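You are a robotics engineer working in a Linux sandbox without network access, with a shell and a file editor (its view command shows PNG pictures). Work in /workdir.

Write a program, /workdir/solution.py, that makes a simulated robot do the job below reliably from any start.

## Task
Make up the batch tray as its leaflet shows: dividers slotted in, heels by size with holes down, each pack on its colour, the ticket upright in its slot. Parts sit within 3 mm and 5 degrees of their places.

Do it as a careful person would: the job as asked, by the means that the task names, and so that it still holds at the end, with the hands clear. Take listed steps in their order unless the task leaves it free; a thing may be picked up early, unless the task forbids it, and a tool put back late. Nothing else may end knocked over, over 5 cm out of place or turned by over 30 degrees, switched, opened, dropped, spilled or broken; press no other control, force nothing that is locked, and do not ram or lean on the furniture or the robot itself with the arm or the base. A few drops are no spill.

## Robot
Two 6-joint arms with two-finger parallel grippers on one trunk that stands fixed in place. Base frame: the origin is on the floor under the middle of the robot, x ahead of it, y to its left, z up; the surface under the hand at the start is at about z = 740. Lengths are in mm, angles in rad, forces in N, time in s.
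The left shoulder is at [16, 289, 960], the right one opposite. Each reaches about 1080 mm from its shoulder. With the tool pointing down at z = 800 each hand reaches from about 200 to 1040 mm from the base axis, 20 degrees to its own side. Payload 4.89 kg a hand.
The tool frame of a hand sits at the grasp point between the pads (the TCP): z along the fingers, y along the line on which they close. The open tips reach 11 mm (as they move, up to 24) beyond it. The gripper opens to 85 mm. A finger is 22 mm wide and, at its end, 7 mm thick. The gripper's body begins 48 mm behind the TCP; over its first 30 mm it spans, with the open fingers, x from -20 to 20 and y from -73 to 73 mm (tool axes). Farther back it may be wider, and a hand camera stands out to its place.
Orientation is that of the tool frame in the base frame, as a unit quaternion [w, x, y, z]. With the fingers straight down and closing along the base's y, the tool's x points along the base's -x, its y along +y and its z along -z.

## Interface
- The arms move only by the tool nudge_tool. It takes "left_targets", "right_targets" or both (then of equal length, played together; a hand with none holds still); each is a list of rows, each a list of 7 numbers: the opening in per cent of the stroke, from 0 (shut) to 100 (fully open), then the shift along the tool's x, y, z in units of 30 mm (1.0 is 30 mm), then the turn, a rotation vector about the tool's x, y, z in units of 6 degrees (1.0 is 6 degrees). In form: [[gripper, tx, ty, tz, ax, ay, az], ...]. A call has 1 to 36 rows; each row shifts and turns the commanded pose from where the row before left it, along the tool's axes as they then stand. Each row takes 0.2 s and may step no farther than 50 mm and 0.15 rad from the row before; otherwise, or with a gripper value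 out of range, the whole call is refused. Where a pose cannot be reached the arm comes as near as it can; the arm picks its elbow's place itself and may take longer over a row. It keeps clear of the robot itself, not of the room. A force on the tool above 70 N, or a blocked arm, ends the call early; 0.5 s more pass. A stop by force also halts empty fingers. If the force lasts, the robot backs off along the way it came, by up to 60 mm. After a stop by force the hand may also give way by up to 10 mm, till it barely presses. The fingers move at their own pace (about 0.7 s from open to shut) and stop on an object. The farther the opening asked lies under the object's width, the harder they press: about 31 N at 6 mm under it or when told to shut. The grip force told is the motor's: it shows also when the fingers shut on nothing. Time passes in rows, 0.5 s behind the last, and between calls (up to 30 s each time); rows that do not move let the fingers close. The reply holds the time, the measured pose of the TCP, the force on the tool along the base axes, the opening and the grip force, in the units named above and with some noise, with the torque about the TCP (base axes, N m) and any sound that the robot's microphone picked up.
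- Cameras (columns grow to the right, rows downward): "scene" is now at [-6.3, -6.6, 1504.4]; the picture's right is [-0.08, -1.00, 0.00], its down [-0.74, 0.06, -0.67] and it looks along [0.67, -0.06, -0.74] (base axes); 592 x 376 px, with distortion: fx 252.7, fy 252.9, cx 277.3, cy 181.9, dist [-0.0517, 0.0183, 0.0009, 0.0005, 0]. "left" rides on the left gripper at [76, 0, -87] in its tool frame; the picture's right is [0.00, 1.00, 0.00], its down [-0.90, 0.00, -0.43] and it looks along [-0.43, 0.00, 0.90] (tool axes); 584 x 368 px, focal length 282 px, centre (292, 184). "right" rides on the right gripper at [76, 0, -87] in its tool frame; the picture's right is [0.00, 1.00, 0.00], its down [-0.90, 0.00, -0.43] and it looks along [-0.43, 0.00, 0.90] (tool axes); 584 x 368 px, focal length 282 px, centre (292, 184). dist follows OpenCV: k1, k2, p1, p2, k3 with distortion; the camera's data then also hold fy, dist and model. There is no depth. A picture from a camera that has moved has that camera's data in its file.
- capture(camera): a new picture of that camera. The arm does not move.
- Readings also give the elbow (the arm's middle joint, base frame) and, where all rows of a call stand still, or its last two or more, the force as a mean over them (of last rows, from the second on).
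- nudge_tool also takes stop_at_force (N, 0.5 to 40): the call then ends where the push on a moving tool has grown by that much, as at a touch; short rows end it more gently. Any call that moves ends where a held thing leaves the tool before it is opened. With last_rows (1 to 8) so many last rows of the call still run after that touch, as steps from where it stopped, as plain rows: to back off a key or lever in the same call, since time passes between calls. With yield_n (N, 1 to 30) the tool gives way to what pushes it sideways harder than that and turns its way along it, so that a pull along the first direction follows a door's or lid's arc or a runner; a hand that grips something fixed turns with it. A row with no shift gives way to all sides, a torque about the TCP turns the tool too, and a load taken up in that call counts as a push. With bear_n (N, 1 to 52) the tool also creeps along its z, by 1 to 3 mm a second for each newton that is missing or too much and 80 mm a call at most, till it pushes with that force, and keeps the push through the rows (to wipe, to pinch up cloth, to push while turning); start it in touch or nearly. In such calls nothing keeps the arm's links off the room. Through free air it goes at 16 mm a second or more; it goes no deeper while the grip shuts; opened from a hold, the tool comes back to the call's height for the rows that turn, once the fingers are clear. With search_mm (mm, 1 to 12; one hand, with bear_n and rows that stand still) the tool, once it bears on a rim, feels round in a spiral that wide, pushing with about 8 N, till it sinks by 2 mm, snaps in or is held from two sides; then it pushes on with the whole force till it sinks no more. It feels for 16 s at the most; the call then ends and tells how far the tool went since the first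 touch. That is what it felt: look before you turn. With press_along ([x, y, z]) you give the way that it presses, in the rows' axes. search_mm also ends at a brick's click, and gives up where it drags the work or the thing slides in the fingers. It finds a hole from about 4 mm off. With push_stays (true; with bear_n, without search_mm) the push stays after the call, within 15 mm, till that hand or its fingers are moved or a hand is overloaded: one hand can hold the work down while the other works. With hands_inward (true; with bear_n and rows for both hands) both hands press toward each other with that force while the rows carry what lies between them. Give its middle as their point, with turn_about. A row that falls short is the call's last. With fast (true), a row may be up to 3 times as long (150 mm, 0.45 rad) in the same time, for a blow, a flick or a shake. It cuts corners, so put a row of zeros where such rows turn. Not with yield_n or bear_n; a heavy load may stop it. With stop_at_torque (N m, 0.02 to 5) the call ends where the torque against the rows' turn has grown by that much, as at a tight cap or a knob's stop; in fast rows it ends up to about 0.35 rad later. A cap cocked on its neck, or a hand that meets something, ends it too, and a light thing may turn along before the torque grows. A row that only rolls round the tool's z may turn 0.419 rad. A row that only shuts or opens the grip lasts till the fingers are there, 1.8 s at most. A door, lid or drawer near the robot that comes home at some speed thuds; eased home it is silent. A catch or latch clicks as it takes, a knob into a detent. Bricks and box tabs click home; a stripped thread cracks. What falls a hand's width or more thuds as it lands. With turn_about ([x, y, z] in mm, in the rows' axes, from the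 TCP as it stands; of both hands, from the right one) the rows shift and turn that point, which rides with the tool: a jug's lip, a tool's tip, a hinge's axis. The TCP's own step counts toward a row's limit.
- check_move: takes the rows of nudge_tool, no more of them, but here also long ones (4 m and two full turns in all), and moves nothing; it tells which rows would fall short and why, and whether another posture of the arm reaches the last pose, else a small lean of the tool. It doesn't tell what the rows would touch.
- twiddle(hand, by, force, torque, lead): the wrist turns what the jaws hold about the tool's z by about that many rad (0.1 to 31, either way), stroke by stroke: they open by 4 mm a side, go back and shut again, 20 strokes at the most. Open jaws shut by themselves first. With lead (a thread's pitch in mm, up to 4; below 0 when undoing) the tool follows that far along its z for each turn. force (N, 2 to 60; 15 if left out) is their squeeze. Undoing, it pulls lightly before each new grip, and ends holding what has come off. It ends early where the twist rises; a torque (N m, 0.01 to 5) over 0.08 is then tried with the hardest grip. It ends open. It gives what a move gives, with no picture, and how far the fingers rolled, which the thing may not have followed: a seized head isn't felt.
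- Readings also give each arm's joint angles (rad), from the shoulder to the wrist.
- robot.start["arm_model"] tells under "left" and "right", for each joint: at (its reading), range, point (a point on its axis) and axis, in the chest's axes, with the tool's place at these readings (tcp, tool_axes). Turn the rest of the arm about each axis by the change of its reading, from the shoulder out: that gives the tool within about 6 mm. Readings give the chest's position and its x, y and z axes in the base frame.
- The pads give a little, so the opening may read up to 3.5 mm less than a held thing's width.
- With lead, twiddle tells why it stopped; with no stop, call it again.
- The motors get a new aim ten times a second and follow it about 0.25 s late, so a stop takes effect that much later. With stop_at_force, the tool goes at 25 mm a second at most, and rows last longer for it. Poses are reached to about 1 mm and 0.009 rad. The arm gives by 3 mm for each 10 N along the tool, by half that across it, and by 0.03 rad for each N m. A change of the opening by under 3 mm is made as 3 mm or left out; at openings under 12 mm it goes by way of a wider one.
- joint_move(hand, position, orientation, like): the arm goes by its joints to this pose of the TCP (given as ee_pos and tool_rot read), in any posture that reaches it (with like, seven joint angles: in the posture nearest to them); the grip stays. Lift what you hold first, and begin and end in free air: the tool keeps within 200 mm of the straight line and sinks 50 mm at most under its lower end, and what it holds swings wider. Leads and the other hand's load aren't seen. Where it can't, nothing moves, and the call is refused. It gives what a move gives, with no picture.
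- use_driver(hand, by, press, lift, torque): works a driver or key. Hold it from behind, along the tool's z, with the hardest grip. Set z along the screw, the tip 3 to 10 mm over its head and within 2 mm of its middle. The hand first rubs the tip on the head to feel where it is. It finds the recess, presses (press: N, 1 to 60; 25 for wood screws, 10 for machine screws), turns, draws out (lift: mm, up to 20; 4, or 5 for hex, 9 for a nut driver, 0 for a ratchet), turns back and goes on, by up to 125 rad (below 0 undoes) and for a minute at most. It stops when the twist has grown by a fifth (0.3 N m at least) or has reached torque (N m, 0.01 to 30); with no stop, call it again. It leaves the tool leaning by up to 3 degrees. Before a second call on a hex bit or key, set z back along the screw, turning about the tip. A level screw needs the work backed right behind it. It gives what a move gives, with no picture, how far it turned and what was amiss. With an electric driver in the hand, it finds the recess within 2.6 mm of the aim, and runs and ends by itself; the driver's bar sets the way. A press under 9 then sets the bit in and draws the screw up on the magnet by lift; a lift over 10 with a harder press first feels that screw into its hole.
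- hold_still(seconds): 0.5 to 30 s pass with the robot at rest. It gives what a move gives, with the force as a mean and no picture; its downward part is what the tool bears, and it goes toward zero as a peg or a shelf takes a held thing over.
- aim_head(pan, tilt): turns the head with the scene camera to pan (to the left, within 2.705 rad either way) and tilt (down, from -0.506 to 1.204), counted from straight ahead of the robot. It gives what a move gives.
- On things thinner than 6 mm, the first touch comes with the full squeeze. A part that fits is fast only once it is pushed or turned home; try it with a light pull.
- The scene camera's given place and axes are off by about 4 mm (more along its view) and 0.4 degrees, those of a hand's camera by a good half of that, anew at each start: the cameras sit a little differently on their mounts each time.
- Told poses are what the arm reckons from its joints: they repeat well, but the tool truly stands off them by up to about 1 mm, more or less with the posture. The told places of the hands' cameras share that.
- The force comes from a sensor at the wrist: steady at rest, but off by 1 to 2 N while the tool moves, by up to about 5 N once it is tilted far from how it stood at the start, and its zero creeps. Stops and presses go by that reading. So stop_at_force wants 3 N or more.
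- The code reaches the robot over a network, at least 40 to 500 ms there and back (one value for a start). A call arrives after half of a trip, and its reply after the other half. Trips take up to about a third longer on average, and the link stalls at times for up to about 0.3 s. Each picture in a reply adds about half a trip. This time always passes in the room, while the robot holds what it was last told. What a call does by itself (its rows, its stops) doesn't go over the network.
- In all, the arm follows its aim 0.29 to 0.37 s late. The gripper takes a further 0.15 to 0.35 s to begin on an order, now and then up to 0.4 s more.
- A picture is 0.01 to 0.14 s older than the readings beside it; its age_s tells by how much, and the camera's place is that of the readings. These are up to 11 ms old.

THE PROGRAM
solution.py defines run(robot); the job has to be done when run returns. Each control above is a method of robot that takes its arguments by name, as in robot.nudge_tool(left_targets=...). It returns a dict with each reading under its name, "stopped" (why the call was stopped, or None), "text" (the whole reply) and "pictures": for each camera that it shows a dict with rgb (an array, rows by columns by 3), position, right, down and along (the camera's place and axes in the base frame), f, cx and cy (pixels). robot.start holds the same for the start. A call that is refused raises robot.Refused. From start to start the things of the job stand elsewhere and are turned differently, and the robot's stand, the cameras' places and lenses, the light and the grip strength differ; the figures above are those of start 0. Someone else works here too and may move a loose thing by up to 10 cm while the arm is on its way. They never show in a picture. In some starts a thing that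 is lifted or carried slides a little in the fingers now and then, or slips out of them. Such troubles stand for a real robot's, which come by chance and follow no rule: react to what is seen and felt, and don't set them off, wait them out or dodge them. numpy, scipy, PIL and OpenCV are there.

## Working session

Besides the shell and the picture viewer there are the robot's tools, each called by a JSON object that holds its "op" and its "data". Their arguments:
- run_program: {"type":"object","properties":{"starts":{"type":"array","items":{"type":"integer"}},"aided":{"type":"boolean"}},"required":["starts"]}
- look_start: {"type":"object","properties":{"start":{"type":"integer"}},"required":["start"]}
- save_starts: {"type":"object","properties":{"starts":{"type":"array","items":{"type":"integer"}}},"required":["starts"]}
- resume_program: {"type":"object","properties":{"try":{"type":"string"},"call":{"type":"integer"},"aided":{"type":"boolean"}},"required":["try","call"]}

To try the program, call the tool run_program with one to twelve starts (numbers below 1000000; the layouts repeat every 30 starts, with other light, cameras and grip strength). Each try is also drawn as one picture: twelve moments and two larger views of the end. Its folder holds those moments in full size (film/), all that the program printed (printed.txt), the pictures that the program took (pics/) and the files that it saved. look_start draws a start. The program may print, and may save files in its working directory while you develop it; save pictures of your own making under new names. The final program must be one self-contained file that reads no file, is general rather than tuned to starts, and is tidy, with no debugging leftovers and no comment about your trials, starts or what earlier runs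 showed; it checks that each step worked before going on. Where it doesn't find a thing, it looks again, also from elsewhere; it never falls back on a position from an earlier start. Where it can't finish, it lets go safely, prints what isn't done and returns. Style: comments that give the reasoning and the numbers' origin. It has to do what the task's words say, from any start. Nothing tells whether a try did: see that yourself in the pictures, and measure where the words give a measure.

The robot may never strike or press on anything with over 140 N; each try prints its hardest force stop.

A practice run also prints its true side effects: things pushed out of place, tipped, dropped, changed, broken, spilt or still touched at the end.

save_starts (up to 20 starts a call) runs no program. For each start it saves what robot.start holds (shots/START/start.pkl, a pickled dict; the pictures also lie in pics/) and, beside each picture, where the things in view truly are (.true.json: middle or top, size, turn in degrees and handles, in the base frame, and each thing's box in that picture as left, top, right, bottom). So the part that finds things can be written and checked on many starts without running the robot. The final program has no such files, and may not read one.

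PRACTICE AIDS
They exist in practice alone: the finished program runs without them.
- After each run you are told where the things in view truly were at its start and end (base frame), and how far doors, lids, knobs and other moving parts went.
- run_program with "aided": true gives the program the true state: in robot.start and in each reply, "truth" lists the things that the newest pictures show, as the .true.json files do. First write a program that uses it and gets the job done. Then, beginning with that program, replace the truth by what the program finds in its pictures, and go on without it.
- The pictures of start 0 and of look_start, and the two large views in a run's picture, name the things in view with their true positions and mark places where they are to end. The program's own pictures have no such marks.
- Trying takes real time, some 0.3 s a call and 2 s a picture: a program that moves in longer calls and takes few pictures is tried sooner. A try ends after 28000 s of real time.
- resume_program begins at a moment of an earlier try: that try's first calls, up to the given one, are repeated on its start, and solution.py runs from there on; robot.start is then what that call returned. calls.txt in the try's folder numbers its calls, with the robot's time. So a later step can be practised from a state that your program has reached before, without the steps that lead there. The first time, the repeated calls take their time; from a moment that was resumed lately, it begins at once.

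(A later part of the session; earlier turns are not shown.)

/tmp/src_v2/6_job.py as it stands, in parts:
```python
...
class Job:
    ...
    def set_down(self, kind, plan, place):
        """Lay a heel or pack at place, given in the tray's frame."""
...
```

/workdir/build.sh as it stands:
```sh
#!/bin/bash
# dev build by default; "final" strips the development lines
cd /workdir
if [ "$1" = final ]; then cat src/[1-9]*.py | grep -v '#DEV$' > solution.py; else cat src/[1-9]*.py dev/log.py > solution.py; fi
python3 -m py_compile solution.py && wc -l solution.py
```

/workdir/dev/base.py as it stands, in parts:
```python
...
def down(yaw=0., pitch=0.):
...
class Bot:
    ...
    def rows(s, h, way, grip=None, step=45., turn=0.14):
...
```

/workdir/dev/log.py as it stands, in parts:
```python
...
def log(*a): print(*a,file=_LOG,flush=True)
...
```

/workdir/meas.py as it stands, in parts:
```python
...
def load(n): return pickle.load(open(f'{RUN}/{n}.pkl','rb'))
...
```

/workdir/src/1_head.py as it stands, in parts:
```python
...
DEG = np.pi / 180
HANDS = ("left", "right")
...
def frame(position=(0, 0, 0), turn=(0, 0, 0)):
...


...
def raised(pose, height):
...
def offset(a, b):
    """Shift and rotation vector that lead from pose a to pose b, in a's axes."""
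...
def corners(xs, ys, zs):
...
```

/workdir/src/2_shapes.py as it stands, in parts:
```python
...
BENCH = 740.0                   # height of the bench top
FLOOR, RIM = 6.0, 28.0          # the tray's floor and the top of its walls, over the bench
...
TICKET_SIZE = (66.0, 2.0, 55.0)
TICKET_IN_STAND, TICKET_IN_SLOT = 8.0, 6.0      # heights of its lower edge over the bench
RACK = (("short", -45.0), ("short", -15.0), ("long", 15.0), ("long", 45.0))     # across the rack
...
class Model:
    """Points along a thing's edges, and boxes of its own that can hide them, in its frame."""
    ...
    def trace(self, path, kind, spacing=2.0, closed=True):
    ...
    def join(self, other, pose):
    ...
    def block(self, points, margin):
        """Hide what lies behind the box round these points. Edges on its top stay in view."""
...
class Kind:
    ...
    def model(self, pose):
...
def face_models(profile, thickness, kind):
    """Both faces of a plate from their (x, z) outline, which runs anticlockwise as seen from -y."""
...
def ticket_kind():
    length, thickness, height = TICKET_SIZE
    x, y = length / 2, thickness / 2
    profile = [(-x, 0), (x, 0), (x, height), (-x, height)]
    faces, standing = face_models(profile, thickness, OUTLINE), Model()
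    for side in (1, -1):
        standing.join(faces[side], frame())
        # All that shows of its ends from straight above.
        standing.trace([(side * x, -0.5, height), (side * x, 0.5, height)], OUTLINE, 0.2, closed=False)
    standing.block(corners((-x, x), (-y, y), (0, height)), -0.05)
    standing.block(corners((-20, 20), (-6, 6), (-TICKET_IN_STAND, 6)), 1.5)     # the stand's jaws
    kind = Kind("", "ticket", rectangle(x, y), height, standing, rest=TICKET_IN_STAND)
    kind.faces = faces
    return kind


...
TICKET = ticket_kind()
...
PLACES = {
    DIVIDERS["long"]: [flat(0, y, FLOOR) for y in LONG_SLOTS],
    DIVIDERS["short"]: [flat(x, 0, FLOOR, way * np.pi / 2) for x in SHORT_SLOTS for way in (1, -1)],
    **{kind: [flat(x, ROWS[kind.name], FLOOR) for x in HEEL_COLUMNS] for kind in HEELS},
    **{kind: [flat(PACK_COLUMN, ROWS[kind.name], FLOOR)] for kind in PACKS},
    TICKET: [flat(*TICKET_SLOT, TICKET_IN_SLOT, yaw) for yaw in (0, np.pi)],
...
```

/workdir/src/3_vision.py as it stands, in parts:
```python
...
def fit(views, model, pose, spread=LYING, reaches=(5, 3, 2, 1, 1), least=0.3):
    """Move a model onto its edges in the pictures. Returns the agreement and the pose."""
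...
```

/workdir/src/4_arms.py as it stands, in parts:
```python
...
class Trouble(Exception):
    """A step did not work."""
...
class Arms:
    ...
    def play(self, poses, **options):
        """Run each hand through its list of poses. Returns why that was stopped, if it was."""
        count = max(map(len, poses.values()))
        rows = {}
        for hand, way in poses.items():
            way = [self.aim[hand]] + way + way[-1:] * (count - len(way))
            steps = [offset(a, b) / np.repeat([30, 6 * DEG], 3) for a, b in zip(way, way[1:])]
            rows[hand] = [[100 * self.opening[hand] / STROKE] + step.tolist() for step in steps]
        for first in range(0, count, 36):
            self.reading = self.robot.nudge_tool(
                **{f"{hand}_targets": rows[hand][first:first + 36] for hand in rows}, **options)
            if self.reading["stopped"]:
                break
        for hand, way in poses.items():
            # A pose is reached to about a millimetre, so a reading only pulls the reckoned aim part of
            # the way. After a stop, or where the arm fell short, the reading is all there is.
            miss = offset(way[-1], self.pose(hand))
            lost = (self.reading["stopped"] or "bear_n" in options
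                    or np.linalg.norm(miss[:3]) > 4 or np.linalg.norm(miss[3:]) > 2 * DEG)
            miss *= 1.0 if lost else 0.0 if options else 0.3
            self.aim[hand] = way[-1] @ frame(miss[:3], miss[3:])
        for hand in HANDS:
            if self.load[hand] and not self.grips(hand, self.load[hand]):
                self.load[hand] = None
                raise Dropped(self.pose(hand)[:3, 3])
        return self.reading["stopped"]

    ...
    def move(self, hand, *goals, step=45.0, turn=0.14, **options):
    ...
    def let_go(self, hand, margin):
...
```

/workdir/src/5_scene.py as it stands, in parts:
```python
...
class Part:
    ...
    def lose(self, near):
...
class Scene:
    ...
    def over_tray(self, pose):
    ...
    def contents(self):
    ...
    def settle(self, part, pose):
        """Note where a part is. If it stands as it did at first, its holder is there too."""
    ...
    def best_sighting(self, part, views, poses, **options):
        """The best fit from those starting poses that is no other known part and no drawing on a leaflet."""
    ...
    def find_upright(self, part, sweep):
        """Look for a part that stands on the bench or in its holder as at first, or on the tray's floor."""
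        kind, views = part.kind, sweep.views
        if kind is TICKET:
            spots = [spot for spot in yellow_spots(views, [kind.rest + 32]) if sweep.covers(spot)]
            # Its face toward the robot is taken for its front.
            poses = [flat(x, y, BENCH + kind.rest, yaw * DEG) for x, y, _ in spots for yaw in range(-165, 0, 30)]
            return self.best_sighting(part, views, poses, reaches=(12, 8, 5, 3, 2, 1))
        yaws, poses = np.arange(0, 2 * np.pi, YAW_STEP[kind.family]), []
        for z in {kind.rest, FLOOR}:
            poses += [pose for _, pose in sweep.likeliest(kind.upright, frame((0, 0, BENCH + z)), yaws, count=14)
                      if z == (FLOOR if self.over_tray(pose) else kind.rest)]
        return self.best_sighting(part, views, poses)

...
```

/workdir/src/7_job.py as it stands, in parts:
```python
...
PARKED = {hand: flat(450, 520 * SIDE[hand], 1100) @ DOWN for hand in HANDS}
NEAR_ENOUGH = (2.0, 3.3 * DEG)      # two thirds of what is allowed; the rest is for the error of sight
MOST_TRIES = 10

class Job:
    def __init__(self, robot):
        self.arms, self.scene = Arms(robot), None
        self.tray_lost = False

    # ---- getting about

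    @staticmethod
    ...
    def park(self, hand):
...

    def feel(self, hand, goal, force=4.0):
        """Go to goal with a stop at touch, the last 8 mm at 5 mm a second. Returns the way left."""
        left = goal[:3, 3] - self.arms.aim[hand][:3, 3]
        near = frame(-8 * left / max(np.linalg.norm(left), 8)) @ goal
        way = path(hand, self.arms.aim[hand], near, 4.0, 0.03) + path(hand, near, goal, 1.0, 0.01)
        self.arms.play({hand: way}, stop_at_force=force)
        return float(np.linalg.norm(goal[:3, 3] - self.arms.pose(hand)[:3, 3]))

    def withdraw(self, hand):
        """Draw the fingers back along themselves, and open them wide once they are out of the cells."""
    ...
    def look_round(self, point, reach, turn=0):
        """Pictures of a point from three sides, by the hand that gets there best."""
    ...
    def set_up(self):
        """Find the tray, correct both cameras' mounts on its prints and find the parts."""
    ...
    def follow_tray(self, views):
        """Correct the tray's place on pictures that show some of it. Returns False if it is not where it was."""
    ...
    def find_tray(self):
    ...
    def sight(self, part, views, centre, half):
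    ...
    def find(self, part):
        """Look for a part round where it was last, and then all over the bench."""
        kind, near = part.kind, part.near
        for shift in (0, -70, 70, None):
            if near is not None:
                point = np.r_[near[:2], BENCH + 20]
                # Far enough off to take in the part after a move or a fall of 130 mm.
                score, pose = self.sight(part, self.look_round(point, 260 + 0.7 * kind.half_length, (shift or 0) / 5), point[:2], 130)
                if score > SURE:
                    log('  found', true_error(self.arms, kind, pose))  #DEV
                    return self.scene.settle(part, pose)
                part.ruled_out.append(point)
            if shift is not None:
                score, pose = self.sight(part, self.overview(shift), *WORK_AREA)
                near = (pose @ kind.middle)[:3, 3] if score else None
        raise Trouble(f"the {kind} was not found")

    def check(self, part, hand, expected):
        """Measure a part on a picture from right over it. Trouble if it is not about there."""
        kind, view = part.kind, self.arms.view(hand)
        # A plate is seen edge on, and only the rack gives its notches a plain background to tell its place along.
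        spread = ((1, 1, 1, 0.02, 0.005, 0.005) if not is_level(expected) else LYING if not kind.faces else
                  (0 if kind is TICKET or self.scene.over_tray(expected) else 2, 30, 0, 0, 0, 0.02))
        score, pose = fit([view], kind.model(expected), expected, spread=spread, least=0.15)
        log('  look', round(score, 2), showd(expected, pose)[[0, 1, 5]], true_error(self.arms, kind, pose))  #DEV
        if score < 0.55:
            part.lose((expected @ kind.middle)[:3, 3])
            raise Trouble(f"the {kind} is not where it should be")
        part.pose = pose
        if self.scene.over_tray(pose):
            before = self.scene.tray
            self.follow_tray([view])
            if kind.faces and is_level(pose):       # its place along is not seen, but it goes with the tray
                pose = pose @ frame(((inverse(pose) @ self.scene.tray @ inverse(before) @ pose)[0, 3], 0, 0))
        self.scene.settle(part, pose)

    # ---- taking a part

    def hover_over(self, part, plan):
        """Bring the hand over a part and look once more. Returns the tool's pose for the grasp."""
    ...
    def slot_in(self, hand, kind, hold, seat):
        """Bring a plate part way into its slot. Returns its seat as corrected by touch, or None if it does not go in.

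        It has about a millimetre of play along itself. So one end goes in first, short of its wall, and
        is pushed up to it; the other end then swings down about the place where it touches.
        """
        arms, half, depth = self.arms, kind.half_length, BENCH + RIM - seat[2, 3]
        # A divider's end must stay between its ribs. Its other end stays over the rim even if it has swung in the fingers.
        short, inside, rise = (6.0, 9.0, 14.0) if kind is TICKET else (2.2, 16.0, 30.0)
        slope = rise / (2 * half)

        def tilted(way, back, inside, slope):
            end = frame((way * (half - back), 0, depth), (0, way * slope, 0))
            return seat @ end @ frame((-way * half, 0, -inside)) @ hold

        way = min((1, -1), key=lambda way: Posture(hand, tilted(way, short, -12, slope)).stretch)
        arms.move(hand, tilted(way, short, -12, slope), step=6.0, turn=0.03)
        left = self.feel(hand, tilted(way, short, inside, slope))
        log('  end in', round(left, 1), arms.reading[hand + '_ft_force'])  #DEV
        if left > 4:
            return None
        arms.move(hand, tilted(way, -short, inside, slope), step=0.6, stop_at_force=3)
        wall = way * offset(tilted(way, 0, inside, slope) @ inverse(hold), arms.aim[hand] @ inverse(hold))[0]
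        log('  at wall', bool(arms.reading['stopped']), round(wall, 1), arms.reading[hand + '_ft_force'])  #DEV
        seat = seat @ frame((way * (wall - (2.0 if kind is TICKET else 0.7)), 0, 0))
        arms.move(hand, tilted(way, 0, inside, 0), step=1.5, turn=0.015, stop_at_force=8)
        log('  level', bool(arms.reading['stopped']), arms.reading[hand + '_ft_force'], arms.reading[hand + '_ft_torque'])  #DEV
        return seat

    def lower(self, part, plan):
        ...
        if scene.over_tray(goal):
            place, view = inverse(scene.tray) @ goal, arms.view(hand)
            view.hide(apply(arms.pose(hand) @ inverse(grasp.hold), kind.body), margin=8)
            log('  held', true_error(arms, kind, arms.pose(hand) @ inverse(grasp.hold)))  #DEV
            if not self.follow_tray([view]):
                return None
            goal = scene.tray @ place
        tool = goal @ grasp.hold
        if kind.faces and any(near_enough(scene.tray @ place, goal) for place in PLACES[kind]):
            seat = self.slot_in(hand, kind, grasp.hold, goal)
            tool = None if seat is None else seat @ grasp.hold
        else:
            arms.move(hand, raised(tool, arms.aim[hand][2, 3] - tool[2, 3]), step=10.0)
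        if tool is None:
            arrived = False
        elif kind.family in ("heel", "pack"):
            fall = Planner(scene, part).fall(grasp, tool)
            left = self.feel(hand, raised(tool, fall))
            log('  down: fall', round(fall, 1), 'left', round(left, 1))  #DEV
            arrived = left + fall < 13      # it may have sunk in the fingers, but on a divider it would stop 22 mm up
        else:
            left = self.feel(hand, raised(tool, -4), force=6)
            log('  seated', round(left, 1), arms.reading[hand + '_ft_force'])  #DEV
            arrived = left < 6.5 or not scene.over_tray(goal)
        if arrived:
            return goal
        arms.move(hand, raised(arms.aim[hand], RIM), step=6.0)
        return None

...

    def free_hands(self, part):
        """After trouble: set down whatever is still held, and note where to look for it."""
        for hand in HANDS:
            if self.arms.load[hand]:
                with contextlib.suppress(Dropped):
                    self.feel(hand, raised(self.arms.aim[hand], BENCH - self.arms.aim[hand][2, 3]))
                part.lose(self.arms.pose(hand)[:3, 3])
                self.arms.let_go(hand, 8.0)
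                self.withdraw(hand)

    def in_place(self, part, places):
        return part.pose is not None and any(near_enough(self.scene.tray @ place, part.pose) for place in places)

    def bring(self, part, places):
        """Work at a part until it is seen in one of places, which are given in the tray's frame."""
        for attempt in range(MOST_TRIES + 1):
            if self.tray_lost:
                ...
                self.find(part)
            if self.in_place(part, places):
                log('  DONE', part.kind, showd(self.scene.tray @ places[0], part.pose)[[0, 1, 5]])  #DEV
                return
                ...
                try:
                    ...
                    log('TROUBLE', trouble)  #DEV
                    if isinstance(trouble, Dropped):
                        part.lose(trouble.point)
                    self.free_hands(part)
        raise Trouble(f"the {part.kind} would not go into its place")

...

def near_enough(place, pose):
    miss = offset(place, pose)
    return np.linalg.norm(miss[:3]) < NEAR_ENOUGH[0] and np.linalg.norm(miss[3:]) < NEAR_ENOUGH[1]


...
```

View /workdir/runs/014_start49/film.png

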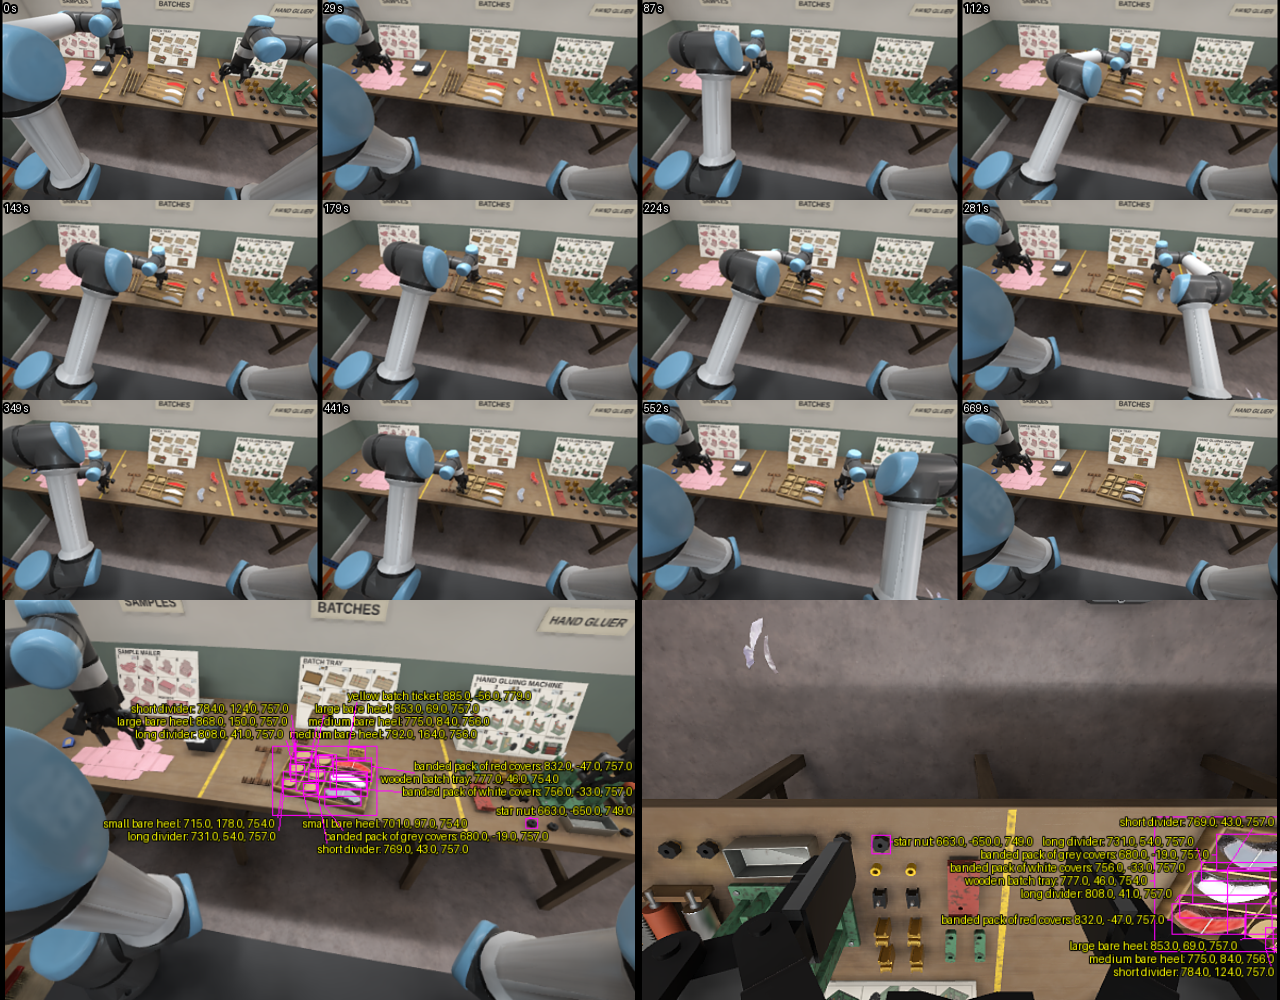

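```bash
cd /workdir; python3 - <<'E'
import re
def sub(f,old,new):
    s=open(f).read(); assert s.count(old)==1,(f,old,s.count(old)); open(f,'w').write(s.replace(old,new))
sub('src/2_shapes.py',"TICKET_IN_STAND, TICKET_IN_SLOT = 8.0, 6.0 ","TICKET_IN_STAND, TICKET_IN_SLOT = 8.0, 12.0")
sub('src/2_shapes.py','''    profile = [(-x, 0), (x, 0), (x, height), (-x, height)]
    faces, standing = face_models(profile, thickness, OUTLINE), Model()
    for side in (1, -1):
        standing.join(faces[side], frame())
''','''    standing, hidden = Model(), RIM - TICKET_IN_SLOT        # by its stand or its slot
    for side in (1, -1):
        standing.trace([(-x, side * y, hidden), (-x, side * y, height), (x, side * y, height), (x, side * y, hidden)],
                       OUTLINE, closed=False)
''')
sub('src/2_shapes.py','''    standing.block(corners((-20, 20), (-6, 6), (-TICKET_IN_STAND, 6)), 1.5)     # the stand's jaws
''','')
sub('src/2_shapes.py',"    kind.faces = faces\n","    kind.faces = face_models([(-x, 0), (x, 0), (x, height), (-x, height)], thickness, OUTLINE)\n")
sub('src/5_scene.py','''            return self.best_sighting(part, views, poses, reaches=(12, 8, 5, 3, 2, 1))
''','''            poses.append(self.tray @ PLACES[TICKET][0])
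            return self.best_sighting(part, views, poses, reaches=(12, 8, 5, 3, 2, 1))
''')
sub('src/4_arms.py','''            self.reading = self.robot.nudge_tool(
                **{f"{hand}_targets": rows[hand][first:first + 36] for hand in rows}, **options)
''','''            try:
                self.reading = self.robot.nudge_tool(
                    **{f"{hand}_targets": rows[hand][first:first + 36] for hand in rows}, **options)
            except self.robot.Refused as refusal:
                self.aim = {hand: self.pose(hand) for hand in HANDS}
                raise Trouble(f"a move was refused ({refusal})") from None
''')
J='src/7_job.py'
sub(J,'''NEAR_ENOUGH = (2.0, 3.3 * DEG)      # two thirds of what is allowed; the rest is for the error of sight
''','''# Of the 3 mm and 5 degrees allowed, 0.7 mm and 1 degree are kept for the error of sight. A part is
# put closer than that, so that the last inspection does not fail it for a second error of sight.
STILL_GOOD, NEAR_ENOUGH = (2.3, 4 * DEG), (1.8, 2.8 * DEG)
''')
sub(J,'''        self.tray_lost = False

    # ---- getting about''','''        self.tray_lost = False
        self.undone = None      # the steps still to do, once the parts have been found

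    # ---- getting about''')
sub(J,'''    def check(self, part, hand, expected):
        """Measure a part on a picture from right over it. Trouble if it is not about there."""
        kind, view = part.kind, self.arms.view(hand)
''','''    def measure(self, part, views, expected):
        """Measure a part on close pictures. Returns False if it is not about there."""
        kind = part.kind
''')
sub(J,"fit([view], kind.model(expected), expected, spread=spread, least=0.15)","fit(views, kind.model(expected), expected, spread=spread, least=0.15)")
sub(J,'''        if score < 0.55:
            part.lose((expected @ kind.middle)[:3, 3])
            raise Trouble(f"the {kind} is not where it should be")
        part.pose = pose
        if self.scene.over_tray(pose):
''','''        if score < 0.55:
            part.lose((expected @ kind.middle)[:3, 3])
        else:
            part.pose = pose
        return part.pose is not None

    def check(self, part, hand, expected):
        """Measure a part, and the tray with it, on a picture from right over it."""
        kind, view = part.kind, self.arms.view(hand)
        if not self.measure(part, [view], expected):
            raise Trouble(f"the {kind} is not where it should be")
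        pose = part.pose
        if self.scene.over_tray(pose):
''')
sub(J,'''        self.scene.settle(part, pose)

    # ---- taking a part
''','''        self.scene.settle(part, pose)

    def inspect(self):
        """Measure all that is in the tray once more, since a later step may have touched an earlier one's part."""
        views = self.look_round(self.scene.tray[:3, 3], 300)
        if not self.follow_tray(views):
            views = self.find_tray()
        for part in self.scene.contents():
            self.measure(part, views, part.pose)

    # ---- taking a part
''')
sub(J,'''                self.tray_lost = False
                return
''','''                self.tray_lost = False
                return views
''')
sub(J,'''        if left > 4:
            return None
        arms.move(hand, tilted(way, -short''','''        # The ticket's slot is a funnel, where it may rub; on the rim it would have stopped the whole way short.
        if left > (inside - 2 if kind is TICKET else 4):
            return None
        inside -= left if left > 2 else 0
        arms.move(hand, tilted(way, -short''')
sub(J,'''            arrived = left < 6.5 or not scene.over_tray(goal)
''','''            # A divider may catch part way down. The ticket may have sunk in the fingers, but outside its slot it would stop 16 mm up.
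            arrived = left < (14 if kind is TICKET else 6.5) or not scene.over_tray(goal)
''')
sub(J,'''    def in_place(self, part, places):
        return part.pose is not None and any(near_enough(self.scene.tray @ place, part.pose) for place in places)
''','''    def in_place(self, part, places, limits):
        return part.pose is not None and any(within(self.scene.tray @ place, part.pose, limits) for place in places)
''')
sub(J,"            if self.in_place(part, places):\n","            if self.in_place(part, places, NEAR_ENOUGH if attempt < MOST_TRIES else STILL_GOOD):\n")
sub(J,"any(near_enough(scene.tray @ place, goal) for place in PLACES[kind])","any(within(scene.tray @ place, goal, NEAR_ENOUGH) for place in PLACES[kind])")
s=open(J).read()
s=s[:s.index("\n\ndef near_enough")]+'''
    def work(self):
        self.set_up()
        steps = self.steps()
        self.undone = list(steps)
        for _ in range(3):
            while self.undone:
                self.bring(*self.undone[0])
                self.undone.pop(0)
            self.inspect()
            self.undone = [step for step in steps if not self.in_place(*step, STILL_GOOD)]
            log('FINAL', [str(part.kind) for part, _ in self.undone], np.array([min(np.linalg.norm(offset(self.scene.tray @ place, part.pose)[:3]) for place in places) for part, places in steps if part.pose is not None]).round(1))  #DEV
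            if not self.undone:
                return
        raise Trouble("the last inspection keeps finding parts out of place")

    def clear_hands(self):
        for hand in HANDS:
            with contextlib.suppress(Trouble):
                self.set_down(hand)
            with contextlib.suppress(Trouble):
                self.park(hand)


def within(place, pose, limits):
    miss = offset(place, pose)
    return np.linalg.norm(miss[:3]) < limits[0] and np.linalg.norm(miss[3:]) < limits[1]


def run(robot):
    job = Job(robot)
    try:
        job.work()
        print("The tray is made up, and every part was seen in its place.")
    except Trouble as trouble:
        undone = "everything" if job.undone is None else ", ".join(str(part.kind) for part, _ in job.undone)
        print(f"Stopped, as {trouble}. Not done: {undone or 'the last inspection'}.")
        log('FAILED', trouble)  #DEV
    job.clear_hands()
    log('END', job.arms.reading['clock'])  #DEV
'''
open(J,'w').write(s)
old=s[s.index("    def free_hands"):s.index("    def in_place")]
sub(J,old,'''    def set_down(self, hand):
        """After trouble: lower whatever a hand still holds until it touches, and let go. Returns where."""
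        if self.arms.load[hand]:
            with contextlib.suppress(Dropped):
                self.feel(hand, raised(self.arms.aim[hand], BENCH - self.arms.aim[hand][2, 3]))
            point = self.arms.pose(hand)[:3, 3]
            self.arms.let_go(hand, 8.0)
            self.withdraw(hand)
            return point
        return None

''')
sub(J,'''                    if isinstance(trouble, Dropped):
                        part.lose(trouble.point)
                    self.free_hands(part)
''','''                    for point in [getattr(trouble, "point", None)] + [self.set_down(hand) for hand in HANDS]:
                        if point is not None:
                            part.lose(point)
''')
E
./build.sh; cat t10.py; grep -B8 -A3 'not where it should' runs/014_start36/log.txt runs/014_start54/log.txt | cut -c17-170; grep -B6 'did not get hold' runs/014_start5[14]/log.txt | cut -c17-170
```

```text
1858 solution.py
exec(open('dev/lib.py').read())
ims=[]
for r in sys.argv[1:]:
    r=glob.glob('runs/01*_start'+r)[0]
    tray,mounts=pickle.load(open(r+'/cal.pickle','rb')); V=list(loadrun(r,mounts).values())[:10]
    TT={(t['name'],tuple(t['centre'])):t for v in V if v.truth for t in v.truth}.values()
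    sc=Scene(tray); t0=time.time()
    sw=Sweep(V,(750.,0.),(400.,660.),80)
    out=[]
    for part in sc.parts:
        if part.kind.family=='divider': continue
        s,pose=sc.find_upright(part,sw)
        L=[t for t in TT if all(w in t['name'] for w in str(part.kind).split()) and 'stand' not in t['name']]
        d=min([distance(pose,truth_pose(t)) for t in L],default=-1) if pose is not None else -1
        if s>0.5: sc.settle(part,pose)
        out.append('%s %.2f/%.0f'%(str(part.kind)[:3],s,d))
    # what is left over when all are known
    fl=[]
    for k in HEELS+PACKS+[TICKET]:
        fl.append(sc.find_upright(Part(k),sw)[0])
    print(r[-7:],' '.join(out),'false',np.array(fl),'%.0fs'%(time.time()-t0),flush=True)
/log.txt-  grip 35.9 of 38.0 opening 56 [-0.8, -0.6, -0.1]
/log.txt-  carry lifts [0 0 0 0 0 0 0 0]
/log.txt-  #224 picture right
/log.txt-  held TRUE-est [ 0.   0.6 -0.6] yaw 0.9 tilt 0
/log.txt-  tray 0.98 [ 0.73 -0.5  -0.03]
/log.txt-  down: fall 1.3 left 0.8
/log.txt-  #230 picture right
/log.txt-  look 0.42 [-1.51 -1.08 -1.83] TRUE-est [-0.4 -3.   0.2] yaw 4.8 tilt 0
/log.txt:TROUBLE the red pack is not where it should be
/log.txt-  #232 picture right
/log.txt-  #234 picture right
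/log.txt-  #236 picture right

/log.txt-  grip 38.9 of 39.0 opening 57 [-0.1, 0.1, 0.1]
/log.txt-  carry lifts [0 0 0 0 0 0 0 0 0 0 0 0 0 0 0 0 0 0 0 0 0]
/log.txt-  #227 picture left
/log.txt-  held TRUE-est [3.2 0.1 6.9] yaw -0.4 tilt 7
/log.txt-  tray 0.68 [-0.04  0.39 -0.03]
/log.txt-  down: fall 0.0 left 0.8
/log.txt-  #233 picture left
/log.txt-  look 0.36 [-0.12  0.66  0.34] TRUE-est [6.2 0.1 0. ] yaw 0.0 tilt 0
/log.txt:TROUBLE the small heel is not where it should be
/log.txt-  #235 picture left
/log.txt-  #237 picture left
/log.txt-  #239 picture left
/log.txt-  DONE white pack [-1.54 -0.1  -0.45]
/log.txt-grey pack t=505.1 at [ 697.34 -190.55  740.     -0.     -0.    -98.1 ] off [223.46  -2.17  -6.     0.     0.    -9.08]
/log.txt-  plan Plan right price 7.8 grasp 0.0 to [ 82. -78.   6.   0.]
/log.txt-  #256 picture right
/log.txt-  look 0.97 [ 0.13 -0.07 -0.19] TRUE-est [-0.6 -0.3  0.2] yaw -0.7 tilt 0
/log.txt-  failed 1.422812339867586 30.0 [-1.2, 0.1, 0.3]
/log.txt:TROUBLE the fingers did not get hold of the grey pack

/log.txt-  DONE medium heel [ 0.13  0.25 -0.03]
/log.txt-medium heel t=382.7 at [739.79 561.36 740.     0.     0.    59.2 ] off [544.56 -59.44  -6.     0.     0.   -40.38]
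/log.txt-  plan Plan left price 17.9 grasp 4.7 to [-37.   0.   6.   0.]
/log.txt-  #167 picture left
/log.txt-  look 0.99 [-0.36 -0.69 -0.16] TRUE-est [-0.7 -0.2 -0.5] yaw -0.0 tilt 0
/log.txt-  failed 1.3421210361126377 38.3 [0.2, 0.9, -0.3]
/log.txt:TROUBLE the fingers did not get hold of the medium heel
```

```bash
cd /workdir; python3 - <<'E'
def sub(f,old,new):
    s=open(f).read(); assert s.count(old)==1,(f,old,s.count(old)); open(f,'w').write(s.replace(old,new))
J='src/7_job.py'
sub(J,'''    def feel(self, hand, goal, force=4.0):
        """Go to goal with a stop at touch, the last 8 mm at 5 mm a second. Returns the way left."""
        left = goal[:3, 3] - self.arms.aim[hand][:3, 3]
        near = frame(-8 * left / max(np.linalg.norm(left), 8)) @ goal
''','''    def feel(self, hand, goal, force=4.0, slow=8.0):
        """Go to goal with a stop at touch, the last slow mm at 5 mm a second. Returns the way left."""
        left = goal[:3, 3] - self.arms.aim[hand][:3, 3]
        near = frame(-slow * left / max(np.linalg.norm(left), slow)) @ goal
''')
sub(J,"left = self.feel(hand, raised(tool, -4), force=6)","left = self.feel(hand, raised(tool, -8), force=6, slow=12) - 8      # it may have slid up in the fingers")
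sub(J,"arrived = left < (14 if kind is TICKET else 6.5)","arrived = left < (10 if kind is TICKET else 2.5)")
E
./build.sh; sed -i "s#runs/01\*_start#runs/014_start#; s/\[:10\]/[:12]/" t10.py; python3 t10.py 36 37 38 49 51 54
```

```text
1858 solution.py
start36 lar 0.99/0 med 0.99/1 sma 0.99/1 lar 0.97/1 med 0.90/0 sma 0.97/0 red 0.90/1 whi 0.81/1 gre 0.85/1 tic 0.79/1 false [0.33 0.28 0.46 0.21 0.2  0.22 0.58] 26s
start37 lar 0.99/0 med 0.99/1 sma 0.98/1 lar 0.95/1 med 0.90/1 sma 0.98/1 red 0.78/1 whi 0.68/1 gre 0.78/1 tic 0.41/767 false [0.5  0.29 0.35 0.31 0.29 0.28 0.41] 27s
start38 lar 1.00/1 med 0.99/1 sma 0.99/0 lar 0.99/1 med 0.94/0 sma 0.99/0 red 0.96/1 whi 0.89/0 gre 0.92/0 tic 0.77/0 false [0.43 0.47 0.43 0.3  0.26 0.29 0.35] 21s
start49 lar 0.95/1 med 0.97/1 sma 0.99/1 lar 0.89/1 med 0.89/1 sma 0.97/0 red 0.94/1 whi 0.86/1 gre 0.89/2 tic 0.75/0 false [0.5  0.25 0.33 0.28 0.22 0.32 0.47] 30s
start51 lar 0.97/0 med 0.99/0 sma 0.98/1 lar 0.96/0 med 0.88/1 sma 0.96/0 red 0.89/0 whi 0.90/1 gre 0.83/0 tic 0.81/2 false [0.49 0.28 0.55 0.46 0.18 0.19 0.35] 28s
start54 lar 0.98/0 med 0.99/2 sma 0.98/2 lar 0.94/1 med 0.98/0 sma 0.95/1 red 0.86/1 whi 0.86/1 gre 0.92/1 tic 0.58/2 false [0.42 0.26 0.43 0.2  0.22 0.22 0.45] 30s
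```

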